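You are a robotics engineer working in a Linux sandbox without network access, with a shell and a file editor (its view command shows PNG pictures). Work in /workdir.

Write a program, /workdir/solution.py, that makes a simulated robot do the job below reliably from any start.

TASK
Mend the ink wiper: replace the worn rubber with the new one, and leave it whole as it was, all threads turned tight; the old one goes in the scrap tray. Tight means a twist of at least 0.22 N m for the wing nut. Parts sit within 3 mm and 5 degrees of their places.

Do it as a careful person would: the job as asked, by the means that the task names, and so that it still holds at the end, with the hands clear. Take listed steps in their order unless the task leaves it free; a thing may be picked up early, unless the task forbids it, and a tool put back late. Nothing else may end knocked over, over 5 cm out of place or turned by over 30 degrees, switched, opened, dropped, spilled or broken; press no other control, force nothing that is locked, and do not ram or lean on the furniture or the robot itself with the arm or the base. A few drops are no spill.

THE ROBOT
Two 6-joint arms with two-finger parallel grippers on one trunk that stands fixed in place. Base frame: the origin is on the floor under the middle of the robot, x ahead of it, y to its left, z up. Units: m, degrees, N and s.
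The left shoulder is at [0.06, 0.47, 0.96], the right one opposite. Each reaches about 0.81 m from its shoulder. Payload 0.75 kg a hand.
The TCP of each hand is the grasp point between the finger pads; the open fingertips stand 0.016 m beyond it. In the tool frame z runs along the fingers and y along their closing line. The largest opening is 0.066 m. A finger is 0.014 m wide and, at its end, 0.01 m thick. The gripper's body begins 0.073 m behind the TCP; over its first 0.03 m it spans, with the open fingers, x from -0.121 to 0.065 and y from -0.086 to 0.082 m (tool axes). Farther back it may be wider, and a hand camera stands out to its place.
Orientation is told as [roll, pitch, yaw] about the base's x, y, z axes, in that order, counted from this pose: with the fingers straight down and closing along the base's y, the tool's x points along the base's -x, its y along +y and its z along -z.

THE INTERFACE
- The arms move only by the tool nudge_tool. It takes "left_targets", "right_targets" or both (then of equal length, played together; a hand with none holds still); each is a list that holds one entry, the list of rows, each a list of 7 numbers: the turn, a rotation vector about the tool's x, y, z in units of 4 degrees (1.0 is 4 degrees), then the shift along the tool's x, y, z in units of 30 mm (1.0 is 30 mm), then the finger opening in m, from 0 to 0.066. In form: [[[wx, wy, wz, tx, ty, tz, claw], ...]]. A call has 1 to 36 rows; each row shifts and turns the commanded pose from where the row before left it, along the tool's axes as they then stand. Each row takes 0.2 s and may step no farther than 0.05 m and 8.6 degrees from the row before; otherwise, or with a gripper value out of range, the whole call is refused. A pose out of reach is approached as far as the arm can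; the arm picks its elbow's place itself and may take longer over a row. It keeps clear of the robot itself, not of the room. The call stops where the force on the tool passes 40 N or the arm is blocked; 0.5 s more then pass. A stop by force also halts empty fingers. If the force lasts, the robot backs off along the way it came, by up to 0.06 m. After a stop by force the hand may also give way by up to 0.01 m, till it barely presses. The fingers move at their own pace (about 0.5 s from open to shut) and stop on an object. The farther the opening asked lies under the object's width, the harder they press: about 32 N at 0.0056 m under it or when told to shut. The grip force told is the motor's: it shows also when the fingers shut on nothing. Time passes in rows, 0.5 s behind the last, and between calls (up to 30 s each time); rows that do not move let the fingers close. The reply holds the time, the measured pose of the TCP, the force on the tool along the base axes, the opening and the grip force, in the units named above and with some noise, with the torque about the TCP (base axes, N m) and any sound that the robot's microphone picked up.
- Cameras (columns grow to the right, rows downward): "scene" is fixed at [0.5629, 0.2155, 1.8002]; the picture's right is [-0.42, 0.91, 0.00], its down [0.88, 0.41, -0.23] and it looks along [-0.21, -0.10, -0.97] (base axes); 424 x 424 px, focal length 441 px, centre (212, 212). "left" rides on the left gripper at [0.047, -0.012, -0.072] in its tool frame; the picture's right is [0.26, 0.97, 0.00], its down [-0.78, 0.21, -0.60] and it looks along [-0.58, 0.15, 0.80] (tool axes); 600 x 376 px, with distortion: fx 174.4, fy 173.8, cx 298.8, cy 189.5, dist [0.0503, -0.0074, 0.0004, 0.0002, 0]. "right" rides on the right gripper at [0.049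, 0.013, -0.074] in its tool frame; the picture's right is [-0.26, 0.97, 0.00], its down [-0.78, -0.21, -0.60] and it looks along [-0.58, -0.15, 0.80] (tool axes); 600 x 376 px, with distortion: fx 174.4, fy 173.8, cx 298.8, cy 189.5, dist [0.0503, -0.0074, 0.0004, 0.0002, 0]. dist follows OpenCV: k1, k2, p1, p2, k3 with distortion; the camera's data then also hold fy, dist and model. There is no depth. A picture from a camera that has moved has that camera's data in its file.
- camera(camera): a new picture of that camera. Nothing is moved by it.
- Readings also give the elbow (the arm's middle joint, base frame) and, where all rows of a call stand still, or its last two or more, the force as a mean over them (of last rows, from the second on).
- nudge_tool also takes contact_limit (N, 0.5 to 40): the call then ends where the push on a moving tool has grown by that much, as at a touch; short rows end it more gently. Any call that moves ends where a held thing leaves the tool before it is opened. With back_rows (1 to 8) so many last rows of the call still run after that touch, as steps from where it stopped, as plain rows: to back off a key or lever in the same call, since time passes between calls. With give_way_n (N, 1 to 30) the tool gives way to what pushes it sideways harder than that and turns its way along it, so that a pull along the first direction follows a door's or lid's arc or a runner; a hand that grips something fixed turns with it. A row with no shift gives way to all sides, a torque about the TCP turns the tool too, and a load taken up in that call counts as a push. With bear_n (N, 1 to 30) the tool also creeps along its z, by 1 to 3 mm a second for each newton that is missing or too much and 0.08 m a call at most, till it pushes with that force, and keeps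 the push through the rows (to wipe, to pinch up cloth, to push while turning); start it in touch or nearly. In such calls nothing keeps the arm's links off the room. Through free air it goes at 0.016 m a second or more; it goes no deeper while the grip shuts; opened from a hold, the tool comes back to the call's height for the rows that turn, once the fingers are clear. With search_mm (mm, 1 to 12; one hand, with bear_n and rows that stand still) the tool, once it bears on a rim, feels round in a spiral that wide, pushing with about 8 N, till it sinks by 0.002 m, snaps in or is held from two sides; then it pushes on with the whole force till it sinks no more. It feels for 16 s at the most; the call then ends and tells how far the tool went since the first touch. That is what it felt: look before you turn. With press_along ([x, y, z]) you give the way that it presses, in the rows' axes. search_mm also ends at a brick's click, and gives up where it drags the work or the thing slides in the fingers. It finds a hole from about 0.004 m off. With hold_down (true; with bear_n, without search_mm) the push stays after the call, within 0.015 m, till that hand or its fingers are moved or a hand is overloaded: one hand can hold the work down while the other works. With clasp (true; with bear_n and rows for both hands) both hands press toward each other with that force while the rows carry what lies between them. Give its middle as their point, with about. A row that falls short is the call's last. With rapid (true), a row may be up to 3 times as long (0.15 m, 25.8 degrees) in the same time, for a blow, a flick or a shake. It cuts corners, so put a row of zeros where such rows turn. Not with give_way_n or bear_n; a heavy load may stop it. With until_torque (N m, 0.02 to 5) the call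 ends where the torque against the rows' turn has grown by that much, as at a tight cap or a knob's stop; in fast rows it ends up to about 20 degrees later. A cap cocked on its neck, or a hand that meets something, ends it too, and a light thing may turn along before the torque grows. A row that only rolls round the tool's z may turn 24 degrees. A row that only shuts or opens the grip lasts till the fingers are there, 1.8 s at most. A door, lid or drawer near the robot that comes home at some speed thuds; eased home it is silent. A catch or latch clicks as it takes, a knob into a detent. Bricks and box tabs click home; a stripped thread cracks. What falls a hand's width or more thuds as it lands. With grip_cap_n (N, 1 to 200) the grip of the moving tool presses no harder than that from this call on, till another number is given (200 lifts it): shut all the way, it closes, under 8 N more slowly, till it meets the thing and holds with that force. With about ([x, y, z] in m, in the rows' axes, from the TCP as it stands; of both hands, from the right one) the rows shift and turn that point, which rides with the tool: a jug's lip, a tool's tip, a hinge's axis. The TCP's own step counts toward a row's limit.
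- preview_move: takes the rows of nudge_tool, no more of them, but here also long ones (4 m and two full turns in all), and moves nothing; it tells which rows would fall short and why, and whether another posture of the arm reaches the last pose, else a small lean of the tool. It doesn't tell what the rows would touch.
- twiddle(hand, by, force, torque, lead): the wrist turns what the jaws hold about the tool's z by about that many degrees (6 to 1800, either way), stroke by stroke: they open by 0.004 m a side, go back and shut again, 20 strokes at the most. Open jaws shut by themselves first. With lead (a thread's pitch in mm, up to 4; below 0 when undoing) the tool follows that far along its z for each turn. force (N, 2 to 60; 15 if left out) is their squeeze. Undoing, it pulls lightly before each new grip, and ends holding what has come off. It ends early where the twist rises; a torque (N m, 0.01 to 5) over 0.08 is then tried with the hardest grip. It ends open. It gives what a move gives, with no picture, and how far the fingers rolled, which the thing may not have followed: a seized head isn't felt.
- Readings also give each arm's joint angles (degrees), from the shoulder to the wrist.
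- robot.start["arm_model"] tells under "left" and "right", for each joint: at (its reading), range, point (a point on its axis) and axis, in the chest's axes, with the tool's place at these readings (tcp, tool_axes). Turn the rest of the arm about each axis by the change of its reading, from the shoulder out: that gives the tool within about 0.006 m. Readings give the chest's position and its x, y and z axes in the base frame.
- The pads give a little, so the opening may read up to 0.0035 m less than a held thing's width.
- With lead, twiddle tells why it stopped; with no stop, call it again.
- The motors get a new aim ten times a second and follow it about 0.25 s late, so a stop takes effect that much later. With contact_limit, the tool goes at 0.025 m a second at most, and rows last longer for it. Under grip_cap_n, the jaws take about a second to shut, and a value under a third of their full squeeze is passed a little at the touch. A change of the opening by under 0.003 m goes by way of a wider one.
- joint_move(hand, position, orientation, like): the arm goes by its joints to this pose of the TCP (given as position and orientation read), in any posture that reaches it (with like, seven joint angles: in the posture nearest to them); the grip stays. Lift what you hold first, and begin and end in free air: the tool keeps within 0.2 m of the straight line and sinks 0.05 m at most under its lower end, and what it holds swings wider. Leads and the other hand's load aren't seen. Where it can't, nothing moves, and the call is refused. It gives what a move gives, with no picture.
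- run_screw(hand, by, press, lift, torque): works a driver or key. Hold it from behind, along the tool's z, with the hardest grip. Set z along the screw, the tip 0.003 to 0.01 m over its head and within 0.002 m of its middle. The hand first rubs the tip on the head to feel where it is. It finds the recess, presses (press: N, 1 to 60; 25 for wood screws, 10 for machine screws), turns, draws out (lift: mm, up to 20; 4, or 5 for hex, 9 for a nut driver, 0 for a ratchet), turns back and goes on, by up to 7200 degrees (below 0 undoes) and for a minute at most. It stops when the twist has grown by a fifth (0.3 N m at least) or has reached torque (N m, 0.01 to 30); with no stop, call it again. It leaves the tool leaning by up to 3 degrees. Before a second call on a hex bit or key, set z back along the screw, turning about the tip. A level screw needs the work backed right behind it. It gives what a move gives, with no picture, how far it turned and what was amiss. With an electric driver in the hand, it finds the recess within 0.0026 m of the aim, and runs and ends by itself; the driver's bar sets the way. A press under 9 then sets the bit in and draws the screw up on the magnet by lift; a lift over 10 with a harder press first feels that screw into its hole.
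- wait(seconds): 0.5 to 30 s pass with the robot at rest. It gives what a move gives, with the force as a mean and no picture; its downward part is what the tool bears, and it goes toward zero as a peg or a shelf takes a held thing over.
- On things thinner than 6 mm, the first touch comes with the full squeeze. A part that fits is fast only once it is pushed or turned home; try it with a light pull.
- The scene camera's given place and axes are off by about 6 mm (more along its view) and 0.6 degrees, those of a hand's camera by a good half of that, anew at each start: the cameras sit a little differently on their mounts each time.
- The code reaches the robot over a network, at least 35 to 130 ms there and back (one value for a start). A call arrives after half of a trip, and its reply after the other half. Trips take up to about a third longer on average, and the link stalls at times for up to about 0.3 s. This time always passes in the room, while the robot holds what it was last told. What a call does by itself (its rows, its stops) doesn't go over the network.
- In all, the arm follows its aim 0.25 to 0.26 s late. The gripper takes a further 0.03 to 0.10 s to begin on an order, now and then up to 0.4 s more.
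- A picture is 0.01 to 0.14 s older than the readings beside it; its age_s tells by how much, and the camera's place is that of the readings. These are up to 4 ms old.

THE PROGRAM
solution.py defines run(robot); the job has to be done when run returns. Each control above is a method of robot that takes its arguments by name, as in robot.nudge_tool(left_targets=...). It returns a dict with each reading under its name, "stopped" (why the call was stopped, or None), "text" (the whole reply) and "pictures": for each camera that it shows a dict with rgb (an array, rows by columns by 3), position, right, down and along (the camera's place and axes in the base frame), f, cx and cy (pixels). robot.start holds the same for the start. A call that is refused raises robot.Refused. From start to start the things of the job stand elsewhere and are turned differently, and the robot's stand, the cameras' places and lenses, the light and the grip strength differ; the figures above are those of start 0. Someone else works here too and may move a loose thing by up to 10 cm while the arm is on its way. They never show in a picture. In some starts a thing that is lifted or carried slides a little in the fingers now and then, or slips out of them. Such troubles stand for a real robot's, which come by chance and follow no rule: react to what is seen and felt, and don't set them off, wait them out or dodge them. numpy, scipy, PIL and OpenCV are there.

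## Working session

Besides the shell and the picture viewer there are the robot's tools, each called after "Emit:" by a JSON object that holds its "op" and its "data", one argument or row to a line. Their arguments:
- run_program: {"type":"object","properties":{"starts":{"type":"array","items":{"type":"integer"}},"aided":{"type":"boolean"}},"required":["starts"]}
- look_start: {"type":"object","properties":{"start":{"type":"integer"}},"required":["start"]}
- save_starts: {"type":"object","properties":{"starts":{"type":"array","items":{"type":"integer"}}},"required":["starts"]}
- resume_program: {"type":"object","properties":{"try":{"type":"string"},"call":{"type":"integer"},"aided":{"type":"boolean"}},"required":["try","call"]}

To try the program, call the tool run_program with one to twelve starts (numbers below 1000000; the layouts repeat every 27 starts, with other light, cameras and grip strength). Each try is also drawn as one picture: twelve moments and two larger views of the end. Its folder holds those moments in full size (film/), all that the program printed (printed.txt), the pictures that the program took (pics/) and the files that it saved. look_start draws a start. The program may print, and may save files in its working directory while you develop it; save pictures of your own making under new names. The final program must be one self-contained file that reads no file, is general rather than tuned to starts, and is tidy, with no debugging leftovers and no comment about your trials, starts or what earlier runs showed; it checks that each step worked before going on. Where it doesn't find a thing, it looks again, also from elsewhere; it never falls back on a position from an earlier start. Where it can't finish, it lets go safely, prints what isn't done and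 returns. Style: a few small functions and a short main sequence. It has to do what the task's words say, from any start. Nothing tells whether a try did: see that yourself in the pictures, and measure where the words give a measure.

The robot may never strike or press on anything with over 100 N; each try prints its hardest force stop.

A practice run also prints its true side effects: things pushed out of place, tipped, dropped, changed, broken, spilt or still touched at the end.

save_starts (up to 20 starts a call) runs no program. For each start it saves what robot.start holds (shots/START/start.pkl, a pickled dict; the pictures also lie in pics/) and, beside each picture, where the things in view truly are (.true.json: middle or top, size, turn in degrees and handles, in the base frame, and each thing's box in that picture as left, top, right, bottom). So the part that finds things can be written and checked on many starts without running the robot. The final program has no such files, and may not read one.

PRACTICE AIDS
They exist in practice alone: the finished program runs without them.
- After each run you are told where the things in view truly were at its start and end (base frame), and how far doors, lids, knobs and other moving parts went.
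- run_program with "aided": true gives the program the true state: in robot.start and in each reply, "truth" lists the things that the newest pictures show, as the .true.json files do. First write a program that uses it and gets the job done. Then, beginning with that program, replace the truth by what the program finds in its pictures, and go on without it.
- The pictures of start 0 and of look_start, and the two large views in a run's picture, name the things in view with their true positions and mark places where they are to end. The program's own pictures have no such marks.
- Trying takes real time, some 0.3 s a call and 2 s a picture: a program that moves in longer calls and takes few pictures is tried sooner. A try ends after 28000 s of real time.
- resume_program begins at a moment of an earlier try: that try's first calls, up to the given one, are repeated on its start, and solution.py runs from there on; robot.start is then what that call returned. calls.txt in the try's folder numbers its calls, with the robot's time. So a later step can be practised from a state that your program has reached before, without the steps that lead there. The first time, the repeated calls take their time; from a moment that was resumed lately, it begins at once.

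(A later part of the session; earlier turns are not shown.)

```bash
cd /workdir/dev; cat p2b_fingers.py p2c_nut.py p3_arm.py
```

```text
# ---------------------------------------------------------------- the fingers in the hand's own pictures
# Points of one finger in the tool frame, in mm, with y counted from its pad.

FINGER_EDGES = [((-.8, 0, 16), (6.8, 0, 16), (0, 0, 1), 8),  # from, to, outward, samples
                ((-2.8, .2, 13.7), (-22.4, 5.5, -41.5), (-1, 0, 0), 24),
                ((8.4, 2.8, 13.8), (13.5, 13.9, -11.5), (1, 0, 0), 14)]
FINGER_HULLS = [[(-2.5, 0, 16.5), (8.5, 0, 16.5), (8.5, 2.5, 16.5), (14, 15, -11), (-23, 5, -42), (-23, 20, -42),
                 (15, 0, -30), (15, 20, -30)],
                [(x, y, z) for y in (14, 46) for x, z in ((5, -12), (14, -16), (18, -23), (19, -31), (-23, -45))],
                [(x, y, z) for y in (0, 46) for x, z in ((15, -30), (-23, -42), (-23, -75), (15, -58))]]


def both_fingers(points, width):
    points = np.asarray(points) / 1000 + (0, .508 * width - .0001, 0)
    return points, points * (1, -1, 1)


def finger_edges(view, width):
    """Outline points of the fingers, their pixels, and the outward directions there (view in the tool frame)."""
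    line = np.vstack([np.linspace(a, b, n) for a, b, _, n in FINGER_EDGES])
    ways = np.vstack([np.tile(np.subtract(b, a), (n, 1)) for a, b, _, n in FINGER_EDGES])
    outward = np.vstack([np.tile(out, (n, 1)) for _, _, out, n in FINGER_EDGES * 2])
    points = np.vstack(both_fingers(line, width))
    pixels, normals = across(view, points, unit(np.vstack([ways, ways * (1, -1, 1)])))
    sense = np.sign(((view.pixels(points + 1e-4 * outward) - pixels) * normals).sum(1, keepdims=True))
    return points, pixels, normals * sense


def find_mount(shots, told):
    """The camera's true pose on the hand, from (view, finger opening) pairs; and the share of edges met."""
    offsets = np.stack(np.meshgrid(*[np.arange(-.0135, .014, .0015)] * 3), -1).reshape(-1, 1, 3)
    score = 0
    for view, width in shots:
        view.pose = told
        points, _, normals = finger_edges(view, width)
        level, pixels = np.log(cv2.GaussianBlur(view.rgb.max(2), (0, 0), 1.5) + 20), view.pixels(points - offsets)
        score += np.minimum(sample(level, pixels + 3 * normals) - sample(level, pixels - 3 * normals), .5).sum(1)
    guess, x = shift(*offsets[score.argmax(), 0]) @ told, np.zeros(6)
    for reach in (5, 4, 3, 2, 2):
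        marks, met = [], []
        for view, width in shots:
            view.pose = guess @ twist(x)
            points, pixels, normals = finger_edges(view, width)
            offset, seen = snap(view, pixels, normals, np.full((len(points), 3), 70.), reach)
            pixels += normals * offset[:, None]
            marks.append((view, points, pixels, normals))
            met.extend(seen & (sample(view.rgb, pixels - 2.5 * normals).max(1) < 120))
        x, miss, _ = settle(lambda v: np.concatenate([((w.pixels(apply(w.pose @ inv(guess @ twist(v)), p)) - q) * n).sum(1)
                                                      for w, p, q, n in marks]),
                            np.repeat([.004, .006], 3), 4. * np.array(met), reach / 4, x)
    return guess @ twist(x), np.mean(np.array(met) & (np.abs(miss) < .7))


def mask_fingers(view, tool, width):
    for hull in FINGER_HULLS:
        for points in both_fingers(hull, width):
            cv2.fillConvexPoly(view.clear, cv2.convexHull(view.pixels(apply(tool, points)).round().astype(np.int32)), 0)
# ---------------------------------------------------------------- a wing nut, by its outline
# Its origin is under the hub, and its x runs along the wings.

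WING = np.array([(r, y, z) for r, z in ((4, 4.5), (7, 8), (11, 20), (16, 18.7), (16, 12), (13.6, 7.7))
                 for y in (-1.5, 1.5)]) / 1000
NUT_HULLS = [np.vstack([RING * .0073 + (0, 0, z) for z in (.0016, .0092)]), WING, WING * (-1, 1, 1)]
NUT_HOLE = RING * .0024 + (0, 0, .008)


def grid(shape):
    return np.mgrid[:shape[0], :shape[1]][::-1].reshape(2, -1).T


def brass(view, pose, reach, others):
    """Around a place: the corner pixel, and +1 where brass shows, -1 where not, 0 where that cannot be told."""
    around = view.pixels(apply(pose, np.vstack([RING * (reach + .024) + (0, 0, z) for z in (-.004, .028)])))
    low = np.clip(around.min(0), 0, np.subtract(view.clear.shape[::-1], 8)).astype(int)
    high = np.clip(around.max(0), low + 8, view.clear.shape[::-1]).astype(int)
    window = np.s_[low[1]:high[1], low[0]:high[0]]
    r, g, b = np.moveaxis(view.rgb[window], -1, 0)
    yellow = np.log((np.minimum(r, g) + 100) / (b + 100))
    behind = cast(others, view.pose[:3, 3], view.rays(grid(r.shape) + low))[1].reshape(*r.shape, 3)
    wood, orange = (cv2.dilate(1. * (behind[..., 0] > k * behind[..., 2]), np.ones((5, 5))) > 0 for k in (1.5, 4))
    plain, votes = (view.clear[window] > 0) & ~orange, np.zeros(r.shape, np.float32)
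    peak = np.sort(yellow * plain, None)[-int(min(nut_area(view, pose), r.size) / 2)]
    for region, usual in ((plain & ~wood, 0), (plain & wood, .2)):
        ground = np.percentile(yellow[region], 40) if region.sum() > 200 else usual
        strength = (yellow[region] - ground) / np.clip(peak - ground, .16, .45)
        votes[region] = np.clip((strength - .5) / .3, np.where(g[region] > 245, -.3, -1), 1)
    return low, votes


def nut_outline(view, pose, low, shape, zoom=1):
    image = np.zeros(shape, np.uint8)
    for hull, ink in (*((h, 1) for h in NUT_HULLS), (NUT_HOLE, 0)):
        corners = ((view.pixels(apply(pose, hull)) - low + .5) * zoom - .5) * 16
        cv2.fillConvexPoly(image, cv2.convexHull(corners.round().astype(np.int32)), ink, shift=4)
    return image


def nut_area(view, pose):
    return max(nut_outline(view, pose, view.pixels(pose[:3, 3]) - 60, (484, 484), 4).sum() / 16, 2)


def fit_nut(view, guess, reach, swing, others, free=(0, 1, 5)):
    """Slide and turn a nut on its plane, then trim the free parts of its pose; share tells how well it matches."""
    low, votes = brass(view, guess, reach, others)
    spots = np.vstack([view.on_plane(grid(votes.shape) + low, guess), np.zeros(3)])
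    spots = spots[np.hypot(*spots[:, :2].T) <= reach]
    pixels, (top, start) = view.pixels(apply(guess, spots)) - low, (-np.inf, guess)
    for degrees in np.arange(-swing, swing + 1, 10):
        outline = nut_outline(view, guess @ turn('z', degrees), view.pixels(guess[:3, 3]) - 60, (121, 121))
        score = sample(cv2.filter2D(votes, -1, outline.astype(np.float32), borderType=cv2.BORDER_CONSTANT), pixels)
        if score.max() > top:
            top, start = score.max(), guess @ shift(*spots[score.argmax()]) @ turn('z', degrees)
    fine = cv2.resize(votes, None, fx=4, fy=4)

    def overlap(v):
        return (fine * nut_outline(view, start @ twist(v), low, fine.shape, 4)).sum() / 16

    x, steps = np.zeros(6), np.diag([.001] * 3 + [.08] * 3)[list(free)]
    top = overlap(x)
    for size in (2, 2, 1, 1, 1, .5, .5, .25, .25, .12, .12):
        for step in np.vstack([steps, -steps]) * size:
            if (value := overlap(x + step)) > top:
                top, x = value, x + step
    return Fit(start @ twist(x), top / nut_area(view, start @ twist(x)), top, None)
# ---------------------------------------------------------------- the arms

OPEN = .066
JOINTS = [0, 1, 3, 4, 5, 6]
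NIMBLE = [0, 4, 5]  # the joints with little play: base, wrist pitch and roll
PLAY = np.radians([.1, .7, .3, .1, .2, .15])  # how far a command must lead each joint before it moves
STIFFNESS = np.array([43, 265, 227, 10, 37, 10])  # N m per radian
HANG = np.array([0, 10.5, 5.5, 0, 0, 0])  # each joint hangs under its command as if the tool bore so many N
WRIST, TIP = .2, .016  # from the wrist to the TCP, and on to the fingertips
SPAN, REACH = .606, .59  # from the shoulder to the wrist: stretched out, and as far as is used
ROLL = 166
KEEP_OUT = ((.09, .255), (WRIST, .232))  # for the hand's body and the wrist: how far behind the TCP, and the least x
FRICTION, TOUCH = 3, 7.5  # N: what the joints' friction reads as, and the reading that means a touch
CRUISE = BENCH + .085


class Arm:
    """One arm with its camera: kinematics, latest readings, and moves that take up the play of the joints."""

    def __init__(self, robot, side):
        self.robot, self.side = robot, side
        model = robot.start['arm_model'][side]
        chest = frame(np.transpose(robot.start['chest axes']), robot.start['chest position'])
        self.tool = chest @ frame(Rotation.from_matrix(np.transpose(model['tool_axes'])).as_matrix(), model['tcp'])
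        axes = unit(np.array(model['axis'])[JOINTS] @ chest[:3, :3].T)
        self.signs = np.where([1, 0, 0, 0, 0, 1], np.sign(axes[:, 2]), 1)  # base and roll count anticlockwise
        self.axes, self.zero = axes * self.signs[:, None], np.radians(model['at'])[JOINTS] * self.signs
        self.points = apply(chest, np.array(model['point'])[JOINTS])
        self.axes[5], self.points[5] = -self.tool[:3, 2], self.tool[:3, 3]  # so that its rows are pure rolls
        self.shoulder = self.points[1]
        self.skew, self.offset = np.eye(3), np.zeros(3)  # from the pose as read to the true one
        self.bias = np.zeros(6)  # how much more each joint has lately been found to hang
        self.opening, self.anchored, self.calibrated, self.adrift = OPEN, False, False, True
        self.held, self.hold = None, None  # what the fingers hold, and its pose in the tool frame
        self.snags = []  # poses at which the present step has gone wrong
        self.note(robot.start)
        self.command = self.q + self.sag(self.q)
        self.mount = inv(self.pose) @ View(robot.start['pictures'][side]).pose

    def forward(self, q):
        """The tool's pose as read at these joint angles, and its Jacobian."""
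        T, lines = np.eye(4), []
        for point, axis, change in zip(self.points, self.axes, q - self.zero):
            lines.append((apply(T, point), T[:3, :3] @ axis))
            T = T @ shift(*point) @ twist(np.r_[0, 0, 0, axis * change]) @ shift(*-point)
        T = T @ self.tool
        points, axes = np.swapaxes(lines, 0, 1)
        return T, np.c_[np.cross(axes, T[:3, 3] - points), axes].T

    def solve(self, pose, q):
        """The joint angles for a true pose, found from q on."""
        read = frame(self.skew.T @ pose[:3, :3], pose[:3, 3] - self.offset)
        for _ in range(40):
            T, jacobian = self.forward(q)
            miss = np.r_[read[:3, 3] - T[:3, 3], rotvec(read @ inv(T))]
            if np.abs(miss).max() < 1e-5:
                return q
            step = np.linalg.solve(jacobian.T @ jacobian + 1e-6 * np.eye(6), jacobian.T @ miss)
            q = q + step * min(1, .3 / np.abs(step).max())
        raise Trouble(f'the {self.side} arm cannot reach {pose[:3, 3].round(2)}')

    def wrist(self, poses):
        """From the shoulder to the wrist, for true poses of the tool."""
        return poses[..., :3, 3] - self.offset - WRIST * poses[..., :3, 2] @ self.skew - self.shoulder

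    def forearm(self, poses):
        """The forearm's direction in the tool's axes, and the distance from the shoulder to the wrist."""
        wrist = self.wrist(poses)
        length = np.linalg.norm(wrist, axis=-1, keepdims=True)
        dip = np.arccos(np.minimum(length / SPAN, 1)) - np.arcsin(wrist[..., 2:] / length)
        way = np.concatenate([unit(wrist[..., :2]) * np.cos(dip), -np.sin(dip)], -1) @ self.skew.T
        return (way[..., None] * poses[..., :3, :3]).sum(-2), length[..., 0]

    def roll_for(self, poses):
        """About what the last joint reads at these poses; at 0 the camera is on the shoulder's side."""
        way = self.forearm(poses)[0]
        return np.degrees(np.arctan2(-way[..., 1], -way[..., 0]))

    def rolled(self, pose, roll):
        return pose @ turn('z', self.roll_for(pose) - roll)

    def room(self, poses):
        """How much nearer to the robot's trunk the hand could come."""
        x, lean = poses[..., 0, 3] - self.offset[0], poses[..., :3, 2] @ self.skew[:, 0]
        return np.min([x - behind * lean - least for behind, least in KEEP_OUT], 0)

    def effort(self, poses):
        """0 at poses where the arm works with ease, more near its limits, and infinite where it should not go."""
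        (way, length), roll, room = self.forearm(shift(z=.03) @ poses), np.abs(self.roll_for(poses)), self.room(poses)
        effort = np.maximum(length - .56, 0) * 40 + np.maximum(roll - 130, 0) / 60 + np.maximum(.03 - room, 0) * 40
        for snag in self.snags:
            distance = np.linalg.norm(poses[..., :2, 3] - snag[:2, 3], axis=-1)
            effort = effort + .3 * (distance < .05) + ((distance < .012) & (poses[..., :3, 0] @ snag[:3, 0] > .97))
        return np.where((length < REACH) & (way[..., 2] < .94) & (roll < ROLL) & (room > 0), effort, np.inf)

    def toward(self, pose, height):
        """The pose at this height over another, drawn in or out as far as the arm's reach asks."""
        pose = shift(max(-self.room(pose), 0), 0, height - pose[2, 3]) @ pose
        wrist = self.wrist(pose)
        excess = np.linalg.norm(wrist[:2]) - np.sqrt((REACH + .006) ** 2 - wrist[2] ** 2)
        return shift(*-unit(wrist[:2]) * max(excess, 0)) @ pose

    @property
    def aside(self):
        return shift(.26, .52 * np.sign(self.shoulder[1]), 1.02) @ turn('z', 20 * np.sign(self.shoulder[1])) @ DOWN

    @property
    def pose(self):
        return frame(self.skew @ self.read[:3, :3], self.read[:3, 3] + self.offset)

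    @property
    def load(self):
        return self.held.weight if self.held else 0

    @property
    def push(self):
        return self.reply[self.side + '_wrist_force'][2] + self.load

    @property
    def roll(self):
        return np.degrees(self.q[5])

    def anchor(self, seen, known):
        """Correct the readings so that a thing seen at one pose comes to lie at the other."""
        true = known @ inv(seen) @ self.pose
        self.skew, self.offset = true[:3, :3] @ self.read[:3, :3].T, true[:3, 3] - self.read[:3, 3]

    def sag(self, q, push=0):
        """How far the command must lead the joints to carry the arm and its load, and to push down with this force."""
        return self.forward(q)[1][2] * (HANG + self.load - push) / STIFFNESS + self.bias

    def note(self, reply):
        self.reply, side = reply, self.side
        self.read = shift(*reply[side + '_position']) @ turn('xyz', reply[side + '_orientation']) @ DOWN
        self.width = reply[side + '_width']
        self.q = self.solve(self.pose, np.radians(reply[side + '_joint angles'])[JOINTS] * self.signs)

    def send(self, commands, opening=None, **options):
        """Play a chain of joint commands, one row each; tell whether a torque limit ended it."""
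        self.opening = self.opening if opening is None else opening
        aims = [self.forward(q)[0] for q in [self.command, *commands]]
        steps = [inv(a) @ b for a, b in zip(aims, aims[1:])]
        rows = [[*(np.degrees(rotvec(s)) / 4).tolist(), *(s[:3, 3] / .03).tolist(), float(self.opening)] for s in steps]
        before = self.q
        for first in range(0, len(rows), 36):
            self.note(self.robot.nudge_tool(**{self.side + '_targets': [rows[first:first + 36]]}, **options))
            self.command = commands[first:first + 36][-1]
            if stopped := self.reply['stopped']:
                self.command, self.adrift = self.q, True
                if 'until_torque' not in options:
                    raise Trouble(f'the {self.side} arm was stopped: {stopped}')
                return True
        if self.push < (FRICTION + TOUCH) / 2 and (not self.held.mounted if self.held else self.opening):
            self.learn(before, commands)
        return False

    def learn(self, q, commands):
        """Compare where a free move from q should have left the joints with where it has."""
        for aim in commands - self.sag(self.q):
            q = np.clip(q, aim - PLAY, aim + PLAY)
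        self.bias[1:3] = np.clip(self.bias + .3 * np.clip(q - self.q, -.017, .017), -.02, .02)[1:3]

    def stow(self):
        """Go aside, and there set the command outright: at the start and after a stop it is only roughly known."""
        if self.pose[2, 3] < CRUISE + .02:
            self.go(self.toward(self.pose, CRUISE + .04), pace=.02)
        self.go(self.aside, pace=.04)
        command = self.solve(self.aside, self.q)
        read = self.forward(command)[0]
        rpy = Rotation.from_matrix((read @ inv(DOWN))[:3, :3]).as_euler('xyz', degrees=True)
        self.note(self.robot.joint_move(hand=self.side, position=read[:3, 3].tolist(), orientation=rpy.tolist(),
                                        like=self.reply[self.side + '_joint angles']))
        self.command, self.adrift, self.bias = command, False, np.zeros(6)

    def go(self, target, opening=None, pace=.03):
        """Move in a straight line, rolling the wrist the way that its range allows."""
        first = self.pose
        roll = self.roll + wrap(self.roll_for(first) - self.roll) - self.roll_for(target)
        last = target @ turn('z', -roll)
        count = int(max(gap(first, last) / pace, angle(first, last) / 6, (angle(first, last) + abs(roll)) / 7.5)) + 1
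        q, lead, commands = self.q, np.clip(self.command - self.q - self.sag(self.q), -PLAY, PLAY), []
        for part in np.arange(1, count + 1) / count:
            before, q = q, self.solve(blend(first, last, part) @ turn('z', part * roll), q)
            q[5] = np.clip(q[5], -3, 3)
            lead = np.clip(lead + 4 * (q - before), -PLAY, PLAY)
            commands.append(q + lead + self.sag(q))
        self.send([(self.command + commands[0]) / 2, *commands, commands[-1]], opening)

    def travel(self, target, opening=None, height=CRUISE):
        """Go to a pose by way of a height that clears everything on the bench."""
        if gap(self.pose, shift(*target[:2, 3], self.pose[2, 3])) > .01 or angle(self.pose, target) > 10:
            if self.pose[2, 3] < height - .008:
                self.go(self.toward(self.pose, height), pace=.02)
            if target[2, 3] < height - .008:
                self.go(self.toward(target, height), opening)
        self.go(target, opening)

    def aim(self, goal):
        """The tool's pose that puts what it holds at a level goal, leaning as it does now."""
        held = self.pose @ self.hold
        return goal @ inv(flat(held, held[2, 3])) @ self.pose

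    def miss(self, target):
        """How far the tool is off a pose, in x, y and heading."""
        return np.r_[target[:2, 3] - self.pose[:2, 3], rotvec(target @ inv(self.pose))[2]]

    def steer(self, target, rise=0):
        """One small step: the stiff joints make the rise, and the nimble ones bring the tool over the target."""
        jacobian, sag = self.forward(self.q)[1], self.sag(self.q)
        step = np.linalg.solve(jacobian, [0, 0, rise, 0, 0, 0])
        step[NIMBLE] += np.linalg.solve(jacobian[np.ix_([0, 1, 5], NIMBLE)], self.miss(target))
        way = np.where(step < 0, -1, 1)
        lead = (self.command - self.q - sag) * way
        lead = np.where(np.isin(range(6), NIMBLE), np.clip(lead, -2 * PLAY, 2 * PLAY), lead if rise else 0)
        lead = np.maximum(lead, np.minimum(lead + 5 * np.abs(step), PLAY))
        command = self.q + step + lead * way + sag
        count = int(np.abs(command - self.command).max() / .07) + 1
        self.send([self.command + (command - self.command) * (k + 1) / count for k in range(count)])

    def centre(self, target, within=.0004):
        for _ in range(4):
            if (np.abs(self.miss(target)) < (within, within, 15 * within)).all():
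                break
            self.steer(target)

    def creep(self, target, pace=.003):
        """Rise or sink to a pose in small steps; tell whether the tool came down on something before it."""
        way, lost = np.sign(target[2, 3] - self.pose[2, 3]), 0
        while (left := (target[2, 3] - self.pose[2, 3]) * way) > .0007:
            before, step = self.pose[2, 3], np.clip(left, .0015, pace)
            self.steer(target, step * way)
            lost = max(0, lost + step - 1.5 * (self.pose[2, 3] - before) * way)
            if way < 0 and lost > .002 and self.push > TOUCH:
                return True
            if lost > .02:
                raise Trouble(f'something holds the {self.side} hand back')
        return False

    def alight(self, target, within=.0004):
        """Get to a pose closely from just over it; tell whether the tool was held up well short of it."""
        for _ in range(3):
            if abs(target[2, 3] - self.pose[2, 3]) > .0015 and self.creep(target):
                return self.pose[2, 3] > target[2, 3] + .004
            self.centre(target, within)
        return False

    def press(self, force):
        """Press down with this force from where the tool stands, or with none let it rest there."""
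        self.send([self.q + self.sag(self.q, force and force + FRICTION)] * (2 if force else 1))

    def grip(self, opening):
        """Take all push off the tool, then shut or open the fingers."""
        self.held = None
        self.press(0)
        self.send([self.command], opening)

    def spin(self, roll, opening, pace=22, **options):
        """Set the fingers, then roll the last joint to this angle; tell whether a torque limit ended that."""
        rolls = np.linspace(self.command[5], np.radians(roll), int(abs(roll - self.roll) / (pace - 1)) + 2)
        return self.send([np.r_[self.command[:5], r] for r in rolls], opening, **options)

    def face(self, target, opening):
        """Roll the last joint till the tool is turned like this pose."""
        self.spin(self.roll + self.roll_for(target) - self.roll_for(self.pose), opening)

    def look(self):
        view = View(self.robot.camera(camera=self.side)['pictures'][self.side])
        view.pose = self.pose @ self.mount
        mask_fingers(view, self.pose, self.width)
        return view

    def calibrate(self):
        """Find where the camera sits, by the fingers at three openings."""
        shots = []
        for opening in (.025, .045, OPEN):
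            self.send([self.command] * 2, opening)
            shots.append((self.look(), self.width))
            shots[-1][0].clear[:] = 1
        mount, share = find_mount(shots, self.mount)
        if share > .6:
            self.mount, self.calibrated = mount, True
```

```bash
cd /workdir/dev; cat p4_bench.py p5_plan.py
```

```text
# ---------------------------------------------------------------- grips

Grip = namedtuple('Grip', 'pose width cost')  # the pose is the tool's, in the frame of what it holds
WINGS, AROUND = .0335, .046  # across a nut's wing tips, and the opening that passes round them
SLACK = .012  # how much wider than a thing the fingers open round it


def strip_grip(box, along, lean, flip, cant, rise):
    """A grip across a strip: so far toward the camera's side, leaning that way, and canted sideways."""
    height = .0008 + rise + .005 * abs(np.sin(np.radians(lean))) - extent(box, cant)[1] / 2
    pose = shift(*np.add(*box[:2]) / 2) @ turn('xz', (cant, flip)) @ shift(-along, 0, height) @ turn('y', -lean)
    cost = 20 * abs(along - .01) + abs(lean) / 25 + abs(cant) / 4 + 200 * rise
    return Grip(pose @ DOWN @ shift(-.003, 0, -TIP), extent(box, 0)[0], cost)


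def strip_grips(box, places=(.01, -.005, .025, -.02, .04, -.035, .055, -.05), steepest=35):
    """The grips on a strip, the two plain ones first; each with its canted forms."""
    forms = list(product(sorted(range(-steepest, steepest + 1, 7), key=abs), (0, .003)))
    return [[strip_grip(box, *basic, *form) for form in forms]
            for basic in product(places, (0, 10, 20, 28, -12), (0, 180))]


NUT_GRIPS = [[Grip(shift(z=.015) @ turn('z', flip) @ turn('y', -lean) @ shift(z=.007) @ DOWN, WINGS, lean / 25)]
             for lean in (0, 14, 28) for flip in (90, -90)]
HANDLE_GRIPS = sum(strip_grips(HANDLE[3]._replace(low=(-.09, .031, BED + .001)), (.01, -.005), 14), [])
CLAMPED_GRIPS = sum(strip_grips(placed(BAR, z=BED + THICK)[0], (.01, -.005), 14), [])


def hand_points(opening):
    """Points on the underside of the hand, in the tool frame."""
    rows = (((-2, 8), (0, 2), 16), ((-6, 10), (0, 6), 7), ((-12, 13), (0, 14), -11),
            ((0, 11), (22, 34, 46), -13), ((18, -20), (16, 46), -24))
    finger = [(x, y, z) for xs, ys, z in rows for x in xs for y in ys]
    return np.vstack([*both_fingers(finger, opening), list(product((-.121, .065), (-.086, .086), [-.073]))])


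# ---------------------------------------------------------------- the bench: what lies where, and where there is room

MAP, MAP_HALF, MAP_GRAIN = shift(.5, 0, BENCH), (.32, .6), .002


def footprint(boxes, margin=0):
    """Points all over the ground that a body covers."""
    low, high = np.min([b.low for b in boxes], 0) - margin, np.max([b.high for b in boxes], 0) + margin
    return np.array(list(product(*(np.linspace(a, b, int((b - a) / .01) + 2) for a, b in zip(low[:2], high[:2])), [0])))


def spread(poses, points):
    """The same points in each of many poses."""
    return points @ np.swapaxes(poses[..., :3, :3], -1, -2) + poses[..., None, :3, 3]


def cells(points):
    return np.round((points[..., :2] - MAP[:2, 3] + MAP_HALF) / MAP_GRAIN).astype(np.int32)


def under(image, points):
    """What a map holds under these points."""
    column, row = np.moveaxis(np.clip(cells(points), 0, np.subtract(image.shape[::-1], 1)), -1, 0)
    return image[row, column]


def relief(bodies, margin):
    """A map of the heights of these bodies, each widened by a margin."""
    image = np.full([int(2 * h / MAP_GRAIN + 1.5) for h in MAP_HALF[::-1]], BENCH)
    tops = [apply(pose, list(product((x0 - margin, x1 + margin), (y0 - margin, y1 + margin), [z1])))
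            for boxes, pose in bodies for (x0, y0, _), (x1, y1, z1), *_ in boxes]
    for top in sorted(tops, key=lambda corners: corners[:, 2].max()):
        cv2.fillConvexPoly(image, cv2.convexHull(cells(top)), top[:, 2].max())
    return image


class Part:
    """A thing on the bench; one with a seat belongs there on the handle."""

    def __init__(self, name, boxes, weight=0, seat=None, mounted=False):
        self.name, self.boxes, self.weight, self.seat, self.mounted = name, boxes, weight, seat, mounted
        self.grips = [] if seat is None else NUT_GRIPS if boxes is NUT else strip_grips(boxes[0])
        self.pose, self.tight = None, False


class Bench:
    """All that is known of the things on the bench."""

    def __init__(self):
        self.wiper = Part('wiper', HANDLE, 4)
        self.worn = Part('worn rubber', WORN, .8, shift(z=BED), True)
        self.new = Part('new rubber', NEW, .8, shift(z=BED))
        self.bar = Part('clamp bar', BAR, 1, shift(z=BED + THICK), True)
        self.nuts = [Part('wing nut', NUT, 0, shift(x, 0, SEATED), True) for x in (-STUD, STUD)]
        self.tray, self.board = Part('scrap tray', TRAY), Part('spares board', BOARD)
        self.parts = [self.wiper, self.tray, self.new, self.board, self.worn, self.bar, *self.nuts]
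        self.clutter, self.edge = None, None

    def shape(self, part, *but):
        """A thing's boxes; the wiper's are those of the handle with all that is on it."""
        on_it = [p for p in self.parts if p.mounted and part is self.wiper and p not in but]
        return part.boxes + [box for p in on_it for box in placed(p.boxes, *p.seat[:3, 3])]

    def place(self, part):
        return self.wiper.pose @ part.seat if part.mounted else part.pose

    def bodies(self, *but):
        return [(self.shape(p, *but), p.pose) for p in self.parts if not (p.pose is None or p.mounted or p in but)]

    def seek(self, view, part, reach, swing, grain=.002, height=None):
        """Where a part shows best in a picture, near its last known pose if it has one; and how well."""
        plane = shift(.45, 0, BENCH + .012 * (part is self.new))
        if part.pose is not None:
            plane = flat(part.pose, height or part.pose[2, 3])
        if part.boxes is NUT:
            return fit_nut(view, plane, reach, min(swing, 90), self.bodies(part))[:2]
        pose, match = search(view, self.shape(part), plane, reach, swing, grain)
        return right_way_round(view, pose) if part.boxes is NEW else pose, match

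    def update(self, view, parts):
        """Bring these things' poses up to date from a wide picture; return those that it does not show."""
        missing = []
        for part in parts:
            faint = part is self.board or part.boxes is NUT
            still = 0 if part.pose is None else self.seek(view, part, .016, 4)[1]
            if still < (.25 if faint else .6):
                pose, match = self.seek(view, part, (.24, .5) if part.pose is None else .15, 180, .004)
                if match > max(still + .2, .15 if part is self.board else .35):
                    part.pose = pose
                    part.pose = self.seek(view, part, .008, 4)[0]
                elif still < .3:
                    missing.append(part)
        return missing

    def locate(self, view, part, others, leeway=UNSURE):
        """A thing's exact pose in a near picture, sought first close to where it was and then farther round."""
        best, boxes, least = Fit(part.pose, 0, 0, None), self.shape(part), 20 if leeway is SURE else 40
        heights = [BENCH] if part.seat is None else [part.pose[2, 3], BENCH, BENCH + .008, BENCH + .018, BENCH + .027]
        for (reach, swing), height in product(((.025, 12), (.14, 180)), heights):
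            if part.boxes is NUT:
                fit = fit_nut(view, flat(part.pose, height), reach, 90, others)
                fits = [fit] if np.abs(under(relief(others, 0), apply(fit.pose, RING * .008)) - height).min() < .003 else []
            else:
                found = self.seek(view, part, reach, swing, reach / 70 + .0016, height)[0]
                guesses = [part.pose, found]
                if part.seat is not None:
                    guesses += [found @ turn('x', 16), found @ turn('x', -16)]
                    guesses += leaning(view, boxes, found) if height == BENCH + .018 else []
                fits = [fit_edges(view, boxes, guess, others, leeway) for guess in guesses]
            best = max([best, *fits], key=lambda fit: fit.share * fit.count)
            if best.share > (.45 if part.boxes is NUT else .7 if part.seat is None else .88) and best.count > least:
                return best.pose
        if best.share < (.35 if part.boxes is NUT else .5) or best.count < least:
            raise Trouble(f'the {part.name} is not where it was')
        return best.pose

    def chart(self, view):
        """Mark what is neither bare bench nor a known thing; the things as first found tell how near the bench comes."""
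        rgb, known = plan(view, MAP, MAP_HALF, MAP_GRAIN)
        level = rgb.mean(-1)
        tint = rgb / (level[..., None] + 30)
        odd = np.ptp(tint - np.median(tint[known], 0), axis=-1) > .2
        odd |= level < .6 * cv2.medianBlur(np.clip(level, 0, 255).astype(np.uint8), 41)
        self.clutter = ~known | ((cv2.blur(1. * odd, (5, 5)) > .35) & (relief(self.bodies(), .02) == BENCH))
        self.edge = self.edge or min(apply(p.pose, footprint(p.boxes))[:, 0].min()
                                     for p in (self.wiper, self.tray, self.board) if p.pose is not None)

    def apart(self, part, margin):
        """Whether a part lies off the wiper by this margin."""
        ground = relief([(self.shape(self.wiper, part), self.wiper.pose)], margin)
        return not part.mounted and under(ground, apply(part.pose, footprint(part.boxes))).max() == BENCH

    def scrapped(self):
        """Whether the worn rubber lies within the tray's walls."""
        points = apply(inv(self.tray.pose) @ self.place(self.worn), footprint(WORN))
        return (np.abs(points) < (.117, .057, .02)).all()

    def rests(self, part, poses, margin):
        """Those of these poses at which a part lies level and clear on the bench or the board, set down there."""
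        ground = relief(self.bodies(part), 0)
        ground[self.clutter | (relief(self.bodies(part, self.board), 0) > BENCH)] = np.nan
        base = spread(poses, footprint(part.boxes))[..., 0]
        poses = poses[(base.min(1) > self.edge - .01) & (base.mean(1) > self.edge + max(2 * margin, .008))]
        heights = under(ground, spread(poses, footprint(self.shape(part), margin)))
        poses[:, 2, 3] = heights[:, 0]
        return poses[(np.ptp(heights, axis=1) == 0) & (heights[:, 0] < BENCH + .01)]

    def spots(self, part, margin):
        """Free poses for a part all over the bench."""
        places = np.array([shift(x, y) for x in np.arange(self.edge, .68, .015) for y in np.arange(-.45, .55, .015)])
        middle = shift(*-footprint(part.boxes).mean(0))
        turns = range(0, 180, 45) if part.boxes is NUT else range(0, 360, 15)
        return np.vstack([self.rests(part, places @ turn('z', a) @ middle, margin) for a in turns])

    def hindrances(self, part, margin):
        """The heights that the hand must keep over while it holds a part, with this margin round the other things."""
        nuts = [(NUT, self.wiper.pose @ nut.seat) for nut in self.nuts if margin > .005 and part is not self.wiper]
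        return relief(self.bodies(part) + nuts, margin) - (.004 if margin < .01 else .001)

    def at_wiper(self, part):
        """The same for work on the wiper itself, whose shape is known closely."""
        wiper = relief([(self.shape(self.wiper, part), self.wiper.pose)], .001)
        return np.maximum(relief(self.bodies(part, self.wiper), .005) - .004, np.where(wiper > BENCH, wiper - .001, 0))
# ---------------------------------------------------------------- choosing arms, grips and places

Leg = namedtuple('Leg', 'arm grip goal last')


def holds(arms, poses, grips, heights):
    """What each hold costs, by pose and by (arm, grip); infinite where the hand cannot be."""
    table = np.full((len(poses), len(arms), len(grips)), np.inf)
    for g, grip in enumerate(grips):
        tools = np.reshape(poses, (-1, 4, 4)) @ grip.pose
        efforts = np.transpose([arm.effort(tools) for arm in arms])
        rows = np.flatnonzero(np.isfinite(efforts).any(1))
        points = spread(tools[rows], hand_points(grip.width + SLACK))
        rows = rows[(points[..., 2] > under(heights, points)).all(1)]
        table[rows, :, g] = efforts[rows] + grip.cost / 2
    return table.reshape(len(poses), len(arms) * len(grips))


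def takes(bench, arms, part):
    """For each arm with each grip, what taking a part costs, and the grip's best form; it is canted only toward level."""
    here, forms = bench.place(part), sum(part.grips, [])
    heights = bench.at_wiper(part) if part.mounted else bench.hindrances(part, .003)
    base = apply(here, footprint(part.boxes))[:, 2]
    low = (heights < max(base.mean(), BENCH) - .001) & (relief([(HANDLE, bench.wiper.pose)], .003) == BENCH)
    heights[low] = np.minimum(heights[low], base.min() - .004)
    costs = holds(arms, [here], forms, heights).reshape(len(arms), -1)
    costs[:, [abs((here @ form.pose)[2, 1]) > abs(here[2, 1]) + .02 for form in forms]] = np.inf
    costs = costs.reshape(len(arms) * len(part.grips), -1)
    return costs.min(1), [(arm, grips[k]) for (arm, grips), k in zip(product(arms, part.grips), costs.argmin(1))]


def tray_goals(tray):
    """Poses at which the worn rubber may be let go in the tray, the lowest and most central first."""
    places = sorted(product((0, .012, -.012), (0, .007, -.007), (0, 6, -6), (0, 180)), key=lambda p: np.count_nonzero(p[:3]))
    return [tray @ shift(x, y, z) @ turn('z', a + b) @ shift(*-footprint(WORN).mean(0))
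            for z in (.008, .018, .028) for x, y, a, b in places]


def endings(bench, arms, part, grips):
    """Where a part is to end, and what it costs to bring it there with each arm and grip."""
    if part is bench.worn:
        goals = tray_goals(bench.tray.pose)
        return goals, holds(arms, goals, grips, bench.hindrances(part, .005)) + .02 * np.arange(len(goals))[:, None]
    goals = [bench.wiper.pose @ part.seat @ turn('z', a) for a in ((0, 90) if part.boxes is NUT else (0,))]
    costs = np.array([grip.cost for _ in arms for grip in grips])
    if part.boxes is NUT:
        costs[costs > .3] = np.inf
    return goals, holds(arms, goals, grips, bench.at_wiper(part)) + costs


def next_leg(bench, arms, part, park=False, room=.012):
    """The first leg of a part's cheapest way to its end, by free spots where the grip or the hand must change.

    With park, that leg ends on a spot out of the way. If a hand holds the part, it begins in that grip.
    """
    grips, spots = [forms[0] for forms in part.grips], bench.spots(part, room)
    holder = next((arm for arm in arms if arm.held is part), None)
    if park:
        spots = spots[np.linalg.norm(spots[:, :2, 3] - bench.place(part)[:2, 3], axis=1) > .06]
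    if holder:
        grips += [plain_grip(holder), present_grip(holder)]
        options, first = list(product(arms, grips)), np.full((len(arms), len(grips)), np.inf)
        first[arms.index(holder), -2:] = 15, 0
    else:
        first, options = takes(bench, arms, part)
    goals, ends = endings(bench, arms, part, grips)
    between = np.min([holds(arms, spots, grips, bench.hindrances(part, margin)) + cost
                      for margin, cost in ((.035, 0), (.02, .7), (.008, 2))], 0)
    detour = 2 + 2 * np.linalg.norm(spots[:, :3, 3] - bench.wiper.pose[:3, 3], axis=1) + 40 * (spots[:, 2, 3] - BENCH)
    to_go = ends.min(0)
    for _ in range(3):
        onward = (between + to_go).min(1, initial=np.inf) + detour
        to_go = np.minimum(to_go, (between + onward[:, None]).min(0, initial=np.inf))
    onward = (between + to_go).min(1, initial=np.inf) + detour
    if park:
        ends, onward = ends + np.inf, np.minimum(onward, 15 + detour) + 6 * np.maximum(.22 - np.abs(spots[:, 1, 3]), 0)
    total = np.vstack([ends, between + onward[:, None]]) + first.ravel()
    if not np.isfinite(total.min(initial=np.inf)):
        if room > .004:
            return next_leg(bench, arms, part, park, .004)
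        raise NoWay(f'there is no way to move the {part.name}')
    place, option = np.unravel_index(total.argmin(), total.shape)
    return Leg(*options[option], [*goals, *spots][place], place < len(goals))


def plain_grip(arm):
    """The uncanted grip that is most like the one that an arm has on its part."""
    pose = inv(arm.hold)
    grips = [forms[0] for forms in arm.held.grips] or HANDLE_GRIPS + CLAMPED_GRIPS
    return min(grips, key=lambda grip: gap(grip.pose, pose) + angle(grip.pose, pose) / 900)


def present_grip(arm):
    """The grip that an arm has on its part, set upright and no lower than planned; if it is canted, it costs more."""
    pose, like = inv(arm.hold), plain_grip(arm)
    cant = np.degrees(np.arctan(pose[2, 1] / pose[2, 2]))
    pose = shift(z=max(like.pose[2, 3] - pose[2, 3], 0)) @ pose @ turn('x', -cant)
    return Grip(pose, like.width, like.cost + 8 * (abs(cant) > 4.5))


def nut_effort(arm, nuts):
    """An arm's effort in turning nuts at these poses."""
    tools = shift(z=.025) @ nuts
    tools[..., :3, :3] = (turn('z', -45 * np.sign(arm.shoulder[1])) @ DOWN)[:3, :3]
    return arm.effort(tools)


def station_cost(bench, arms, parts, wipers):
    """How hard it is to work on these parts, the first above all, at these poses of the wiper.

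    Any arm may take a nut or the bar; a rubber is best taken by the arm on the side of where it goes or comes from.
    """
    costs = []
    for part in parts:
        side = {bench.worn: bench.tray, bench.new: bench.new}.get(part)
        hands = [min(arms, key=lambda arm: np.linalg.norm(arm.shoulder - side.pose[:3, 3]))] if side else arms
        if part.boxes is NUT:
            ways = [2 * nut_effort(arm, wipers @ part.seat) for arm in hands]
        else:
            ways = [arm.effort(wipers @ (part.seat @ grip.pose)) + grip.cost
                    for arm in hands for grip, *_ in part.grips if abs(grip.pose[0, 3]) < .02]
        costs.append(np.min(ways, 0))
    return costs[0] + np.minimum(costs[1:], 7).sum(0)


def wiper_leg(bench, arms, cost):
    """The short move of the wiper that is best by this cost of its pose, or None if it lies well enough."""
    wiper, steps, now = bench.wiper, np.arange(-.12, .121, .01), cost(bench.wiper.pose[None])[0]
    if now < 2.5:
        return None
    goals = np.array([shift(x, y) @ wiper.pose @ turn('z', a) for x, y, a in product(steps, steps, range(-56, 57, 8))])
    goals = bench.rests(wiper, goals, .006)
    goals = goals[goals[:, 2, 3] == BENCH]
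    grips = HANDLE_GRIPS + (CLAMPED_GRIPS if all(nut.mounted for nut in bench.nuts) else [])
    first = holds(arms, [wiper.pose], grips, bench.at_wiper(wiper))
    grips = [grips[g] for g in np.argsort(first.reshape(len(arms), -1), axis=1)[:, :12].ravel()]
    total = holds(arms, [wiper.pose], grips, bench.at_wiper(wiper))
    total = total + holds(arms, goals, grips, bench.hindrances(wiper, .005))
    loose = [(part.boxes, part.pose) for part in (bench.new, bench.bar, *bench.nuts) if not part.mounted]
    crowded = under(relief(loose, .03), spread(goals, footprint(bench.shape(wiper)))).max(1) > BENCH
    way = [10 * gap(goal, wiper.pose) + angle(goal, wiper.pose) / 90 for goal in goals]
    total = total / 2 + (cost(goals) + way + 3 * crowded)[:, None]
    if total.min(initial=np.inf) + 2 >= now:
        return None
    place, option = np.unravel_index(total.argmin(), total.shape)
    return Leg(*list(product(arms, grips))[option], goals[place], True)
```

```bash
cd /workdir/dev; cat p6_job.py
```

```text
# ---------------------------------------------------------------- looking at things and moving them


class Hands:
    """The two arms at the bench."""

    def __init__(self, robot):
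        self.robot, self.bench = robot, Bench()
        self.arms = [Arm(robot, side) for side in ('left', 'right')]

    @property
    def holder(self):
        return next((arm for arm in self.arms if arm.held), None)

    def retire(self, *but):
        """Take the empty hands out of the way."""
        for arm in self.arms:
            if not arm.held and (arm.adrift or (arm not in but and gap(arm.pose, arm.aside) > .05)):
                arm.stow()

    def survey(self, *sought):
        """Look over the whole bench; what is sought and does not show there is looked for with the hands' cameras."""
        bench = self.bench
        self.retire()
        view = View(self.robot.camera(camera='scene')['pictures']['scene'])
        loose = [part for part in bench.parts if not part.mounted and not self.holds(part)]
        missing = bench.update(view, [part for part in loose if part.boxes is not NUT or part in sought])
        missing = [part for part in missing if part in sought]
        for across, arm in product((.15, .38), self.arms):
            if missing and not self.holder:
                self.retire(arm)
                arm.go(arm.rolled(shift(.32, across * np.sign(arm.shoulder[1]), BENCH + .2) @ DOWN, 0), OPEN)
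                missing = bench.update(arm.look(), missing)
        for part in missing:
            if part.pose is None:
                raise Trouble(f'the {part.name} was not found')
        bench.chart(view)

    def holds(self, part):
        return any(arm.held is part for arm in self.arms)

    def overlook(self, arm, part):
        """Bring a hand to where its camera has a good view of a thing."""
        self.retire(arm)
        place = self.bench.place(part)
        pose = arm.rolled(shift(*place[:3, 3]) @ DOWN, 0) @ shift(x=.02)
        arm.travel(arm.toward(pose, BENCH + .11), OPEN)

    def use(self, arm):
        """Clear the way for an arm; before its first work, true up its camera and its readings at the wiper."""
        self.retire(arm)
        if not arm.anchored:
            self.overlook(arm, self.bench.wiper)
            arm.calibrate()
            known = self.bench.wiper.pose
            seen = self.bench.locate(arm.look(), self.bench.wiper, self.bench.bodies(self.bench.wiper))
            arm.anchor(seen, known if gap(seen, known) < .035 and angle(seen, known) < 12 else flat(seen, BENCH))
            arm.anchored = True

    def others(self, arm, part):
        """What may hide a part from a hand's camera."""
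        others = self.bench.bodies(part, arm.held)
        if arm.held and arm.held is not part:
            others.append((HELD_NUT if arm.held.boxes is NUT else self.bench.shape(arm.held), arm.pose @ arm.hold))
        return others

    def inspect(self, arm, part, leeway=UNSURE, view=None):
        """Find a thing, or the wiper if it is on it, with a hand's camera; wiper and tray also tell what is level."""
        view, part = view or arm.look(), self.bench.wiper if part.mounted else part
        part.pose = seen = self.bench.locate(view, part, self.others(arm, part), leeway)
        if part.seat is None and angle(seen, flat(seen, BENCH)) < 8:
            part.pose = flat(seen, BENCH)
            arm.anchor(seen, part.pose)
            view.pose = arm.pose @ arm.mount
        return view

    def regard(self, arm, view):
        """See how the held part lies in the fingers."""
        part, guess, others = arm.held, arm.pose @ arm.hold, self.others(arm, arm.held)
        if part.boxes is NUT:
            fit = fit_nut(view, guess, .004, 20, others)
        else:
            square = arm.pose @ inv(plain_grip(arm).pose)
            fits = (fit_edges(view, self.bench.shape(part), pose, others, (.006, .002, .003, .04, .1, .02))
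                    for pose in (guess, square, guess @ shift(.008), guess @ shift(-.008)))
            fit = max(fits, key=lambda f: f.share * f.count)
        if fit.share > .45:
            arm.hold = inv(arm.pose) @ fit.pose
        elif part.boxes is not NUT or arm.width < WINGS - .005:
            raise Trouble(f'the {part.name} does not sit in the fingers as it should')

    def close_on(self, arm, part, width):
        """Shut the fingers on a part and check by their opening that they have it."""
        hold = inv(arm.pose) @ self.bench.place(part)
        arm.grip(0)
        if not .8 * width - .003 < arm.width < width + .003:
            raise Trouble(f'the fingers did not close on the {part.name}')
        arm.held, arm.hold = part, hold

    def let_go(self, arm):
        """Open the fingers from what they hold, and rise from it."""
        part = arm.held
        part.pose = arm.pose @ arm.hold
        arm.grip(min(arm.width + SLACK + .002, OPEN))
        arm.creep(shift(z=.016) @ arm.pose, .004)
        arm.go(arm.toward(arm.pose, arm.pose[2, 3] + .045), pace=.02)

    def take(self, arm, part, grip):
        """Pick a part up in this grip; give up if it turns out to lie elsewhere than was planned for."""
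        self.use(arm)
        planned = self.bench.place(part)
        for height in (.06, .022):
            target = self.bench.place(part) @ grip.pose
            arm.travel(arm.toward(target, target[2, 3] + height), min(grip.width + SLACK, OPEN))
            self.inspect(arm, part)
            if gap(planned, self.bench.place(part)) > .012 or angle(planned, self.bench.place(part)) > 12:
                return
        target = self.bench.place(part) @ grip.pose
        arm.centre(target)
        if part.boxes is NUT:
            target = self.feel_ground(arm, part, grip)
        for side in (0, .004, -.004):
            if side:
                arm.creep(shift(z=.004) @ arm.pose)
                arm.centre(target @ shift(y=side))
            if not arm.alight(target @ shift(y=side)):
                break
        else:
            raise Trouble(f'the fingers met something over the {part.name}')
        self.close_on(arm, part, grip.width)
        arm.hold = shift(y=side) @ arm.hold
        self.lift(arm, STUD_TOP - part.seat[2, 3] + .006 if part.mounted else .01)

    def feel_ground(self, arm, nut, grip):
        """Touch the bench or board by a loose nut, so that a last look from there tells exactly where to grip."""
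        board = self.bench.board.pose
        beside = nut.pose[2, 3] if board is None else under(relief([(BOARD[:1], board)], .045), nut.pose[:3, 3])
        if arm.creep(shift(z=-.014) @ nut.pose @ grip.pose):
            tip = apply(arm.pose, (0, 0, TIP))[2]
            ground = min(nut.pose[2, 3], max(nut.pose[2, 3], beside), key=lambda height: abs(height - tip))
            if abs(ground - tip) > .008:
                raise Trouble('the fingers met something beside the wing nut')
            arm.offset[2] += ground - tip
        arm.creep(shift(z=.004) @ arm.pose)
        nut.pose = fit_nut(arm.look(), nut.pose, .005, 20, self.bench.bodies(nut)).pose
        return nut.pose @ grip.pose

    def lift(self, arm, height):
        """Draw the held part straight up, then look at how it lies in the fingers."""
        part = arm.held
        part.mounted, part.pose = False, self.bench.place(part)
        arm.creep(shift(z=height) @ arm.pose)
        self.regard(arm, arm.look())

    def lay(self, arm, goal):
        """Set the held part down at a pose, by touch."""
        part, target = arm.held, goal @ present_grip(arm).pose
        arm.travel(arm.toward(target, target[2, 3] + .012))
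        touched = arm.creep(shift(z=-.012) @ arm.aim(goal))
        if touched and apply(arm.pose @ arm.hold, footprint(part.boxes))[:, 2].min() > goal[2, 3] + .012:
            raise Trouble(f'the {part.name} met something on its way down')
        self.let_go(arm)
        part.pose = flat(part.pose, goal[2, 3])
        self.inspect(arm, part)

    def scrap(self, arm):
        """Lay the worn rubber in the tray, after a look at that from beside it, and see how it lies."""
        bench, part = self.bench, arm.held
        goal = next_leg(bench, self.arms, part).goal
        beside = (arm.toward(goal @ shift(y=y) @ inv(arm.hold), CRUISE + .02) for y in (-.09, .09))
        arm.travel(min(beside, key=lambda pose: gap(pose, arm.pose) - 2 * abs((inv(goal) @ pose)[1, 3])))
        self.regard(arm, self.inspect(arm, bench.tray, FAIR))
        leg = next_leg(bench, self.arms, part)
        target = leg.goal @ inv(arm.hold)
        if leg.last:
            arm.travel(arm.toward(target, max(target[2, 3] + .03, BENCH + .06)))
            arm.creep(arm.aim(leg.goal), .004)
            self.let_go(arm)
            part.pose = flat(part.pose, BENCH + .004)
            self.inspect(arm, part)

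    def hover(self, arm, goal, leeway=SURE):
        """Bring the held part to a pose over the wiper, look at both from there, and centre it."""
        wiper = self.bench.wiper
        target = wiper.pose @ goal @ inv(arm.hold)
        if leeway is not SURE:
            arm.travel(arm.toward(target, target[2, 3]))
        elif not near(arm.pose, target, .015, 3):
            arm.go(shift(z=.006) @ target, pace=.012)
        elif arm.creep(arm.aim(wiper.pose @ goal), .004):
            return
        self.regard(arm, self.inspect(arm, wiper, leeway))
        if leeway is SURE:
            arm.centre(arm.aim(wiper.pose @ goal))

    def seat(self, arm):
        """Slip the held strip over the studs and down to its seat; as it hides the wiper, look first from beside it."""
        part, wiper = arm.held, self.bench.wiper
        for _ in range(2):
            self.hover(arm, shift(0, -.045, STUD_TOP + .02), FAIR)
        self.hover(arm, shift(z=STUD_TOP + .008))
        for x, y in np.array([(0, 0), (0, 0), (1, 0), (-1, 0), (0, 1), (0, -1), (2, 0), (-2, 0)]) / 1000:
            self.hover(arm, shift(x, y, STUD_TOP + .003))
            if self.slip_on(arm, wiper.pose @ shift(x, y) @ part.seat):
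                self.let_go(arm)
                return self.check_seat(arm, part)
        raise Trouble(f'the {part.name} does not go over the studs')

    def slip_on(self, arm, seat):
        """Lower the held strip to its seat, and tell whether it got there; ease it off the handle's shoulder if need be."""
        for forward in (0, .0015, .003):
            if forward:
                arm.creep(arm.aim(flat(seat, height + .003) @ shift(y=-forward)))
            arm.creep(arm.aim(seat @ shift(0, -forward, -.003)), .002)
            height = (arm.pose @ arm.hold)[2, 3]
            if not seat[2, 3] + .004 < height < BENCH + STUD_TOP - .006:
                break
        return height < seat[2, 3] + .004

    def check_seat(self, arm, part):
        """See whether a loose strip near the wiper lies on its seat."""
        bench = self.bench
        view = self.inspect(arm, part)
        part.mounted = near(part.pose, bench.wiper.pose @ part.seat, .012, 8)
        if part.mounted:
            seen = inv(arm.pose) @ part.pose
            self.inspect(arm, bench.wiper, view=view)
            part.pose = arm.pose @ seen
            part.mounted = near(part.pose, bench.place(part), .003, 5)

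    def examine(self, part):
        """Look closely at a part with the nearer hand."""
        arm = min(self.arms, key=lambda a: np.linalg.norm(a.shoulder - self.bench.place(part)[:3, 3]))
        self.use(arm)
        self.overlook(arm, part)
        if part.mounted or part.seat is None or part.boxes is NUT:
            self.inspect(arm, part)
        else:
            self.check_seat(arm, part)

    def shift_wiper(self, cost):
        """Carry the wiper to where this cost of its pose is low, if it does not lie well enough."""
        wiper = self.bench.wiper
        for _ in range(4):
            if not wiper_leg(self.bench, self.arms, cost):
                return
            self.examine(wiper)
            if leg := wiper_leg(self.bench, self.arms, cost):
                self.take(leg.arm, wiper, leg.grip)
            if self.holds(wiper):
                way = np.array([blend(wiper.pose, leg.goal, k / 8) for k in range(1, 8)])
                if len(self.bench.rests(wiper, way, 0)) == len(way):
                    leg.arm.go(shift(z=.012) @ leg.goal @ inv(leg.arm.hold), pace=.012)
                self.lay(leg.arm, leg.goal)


def near(A, B, distance, degrees):
    return gap(A, B) < distance and angle(A, B) < degrees
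```

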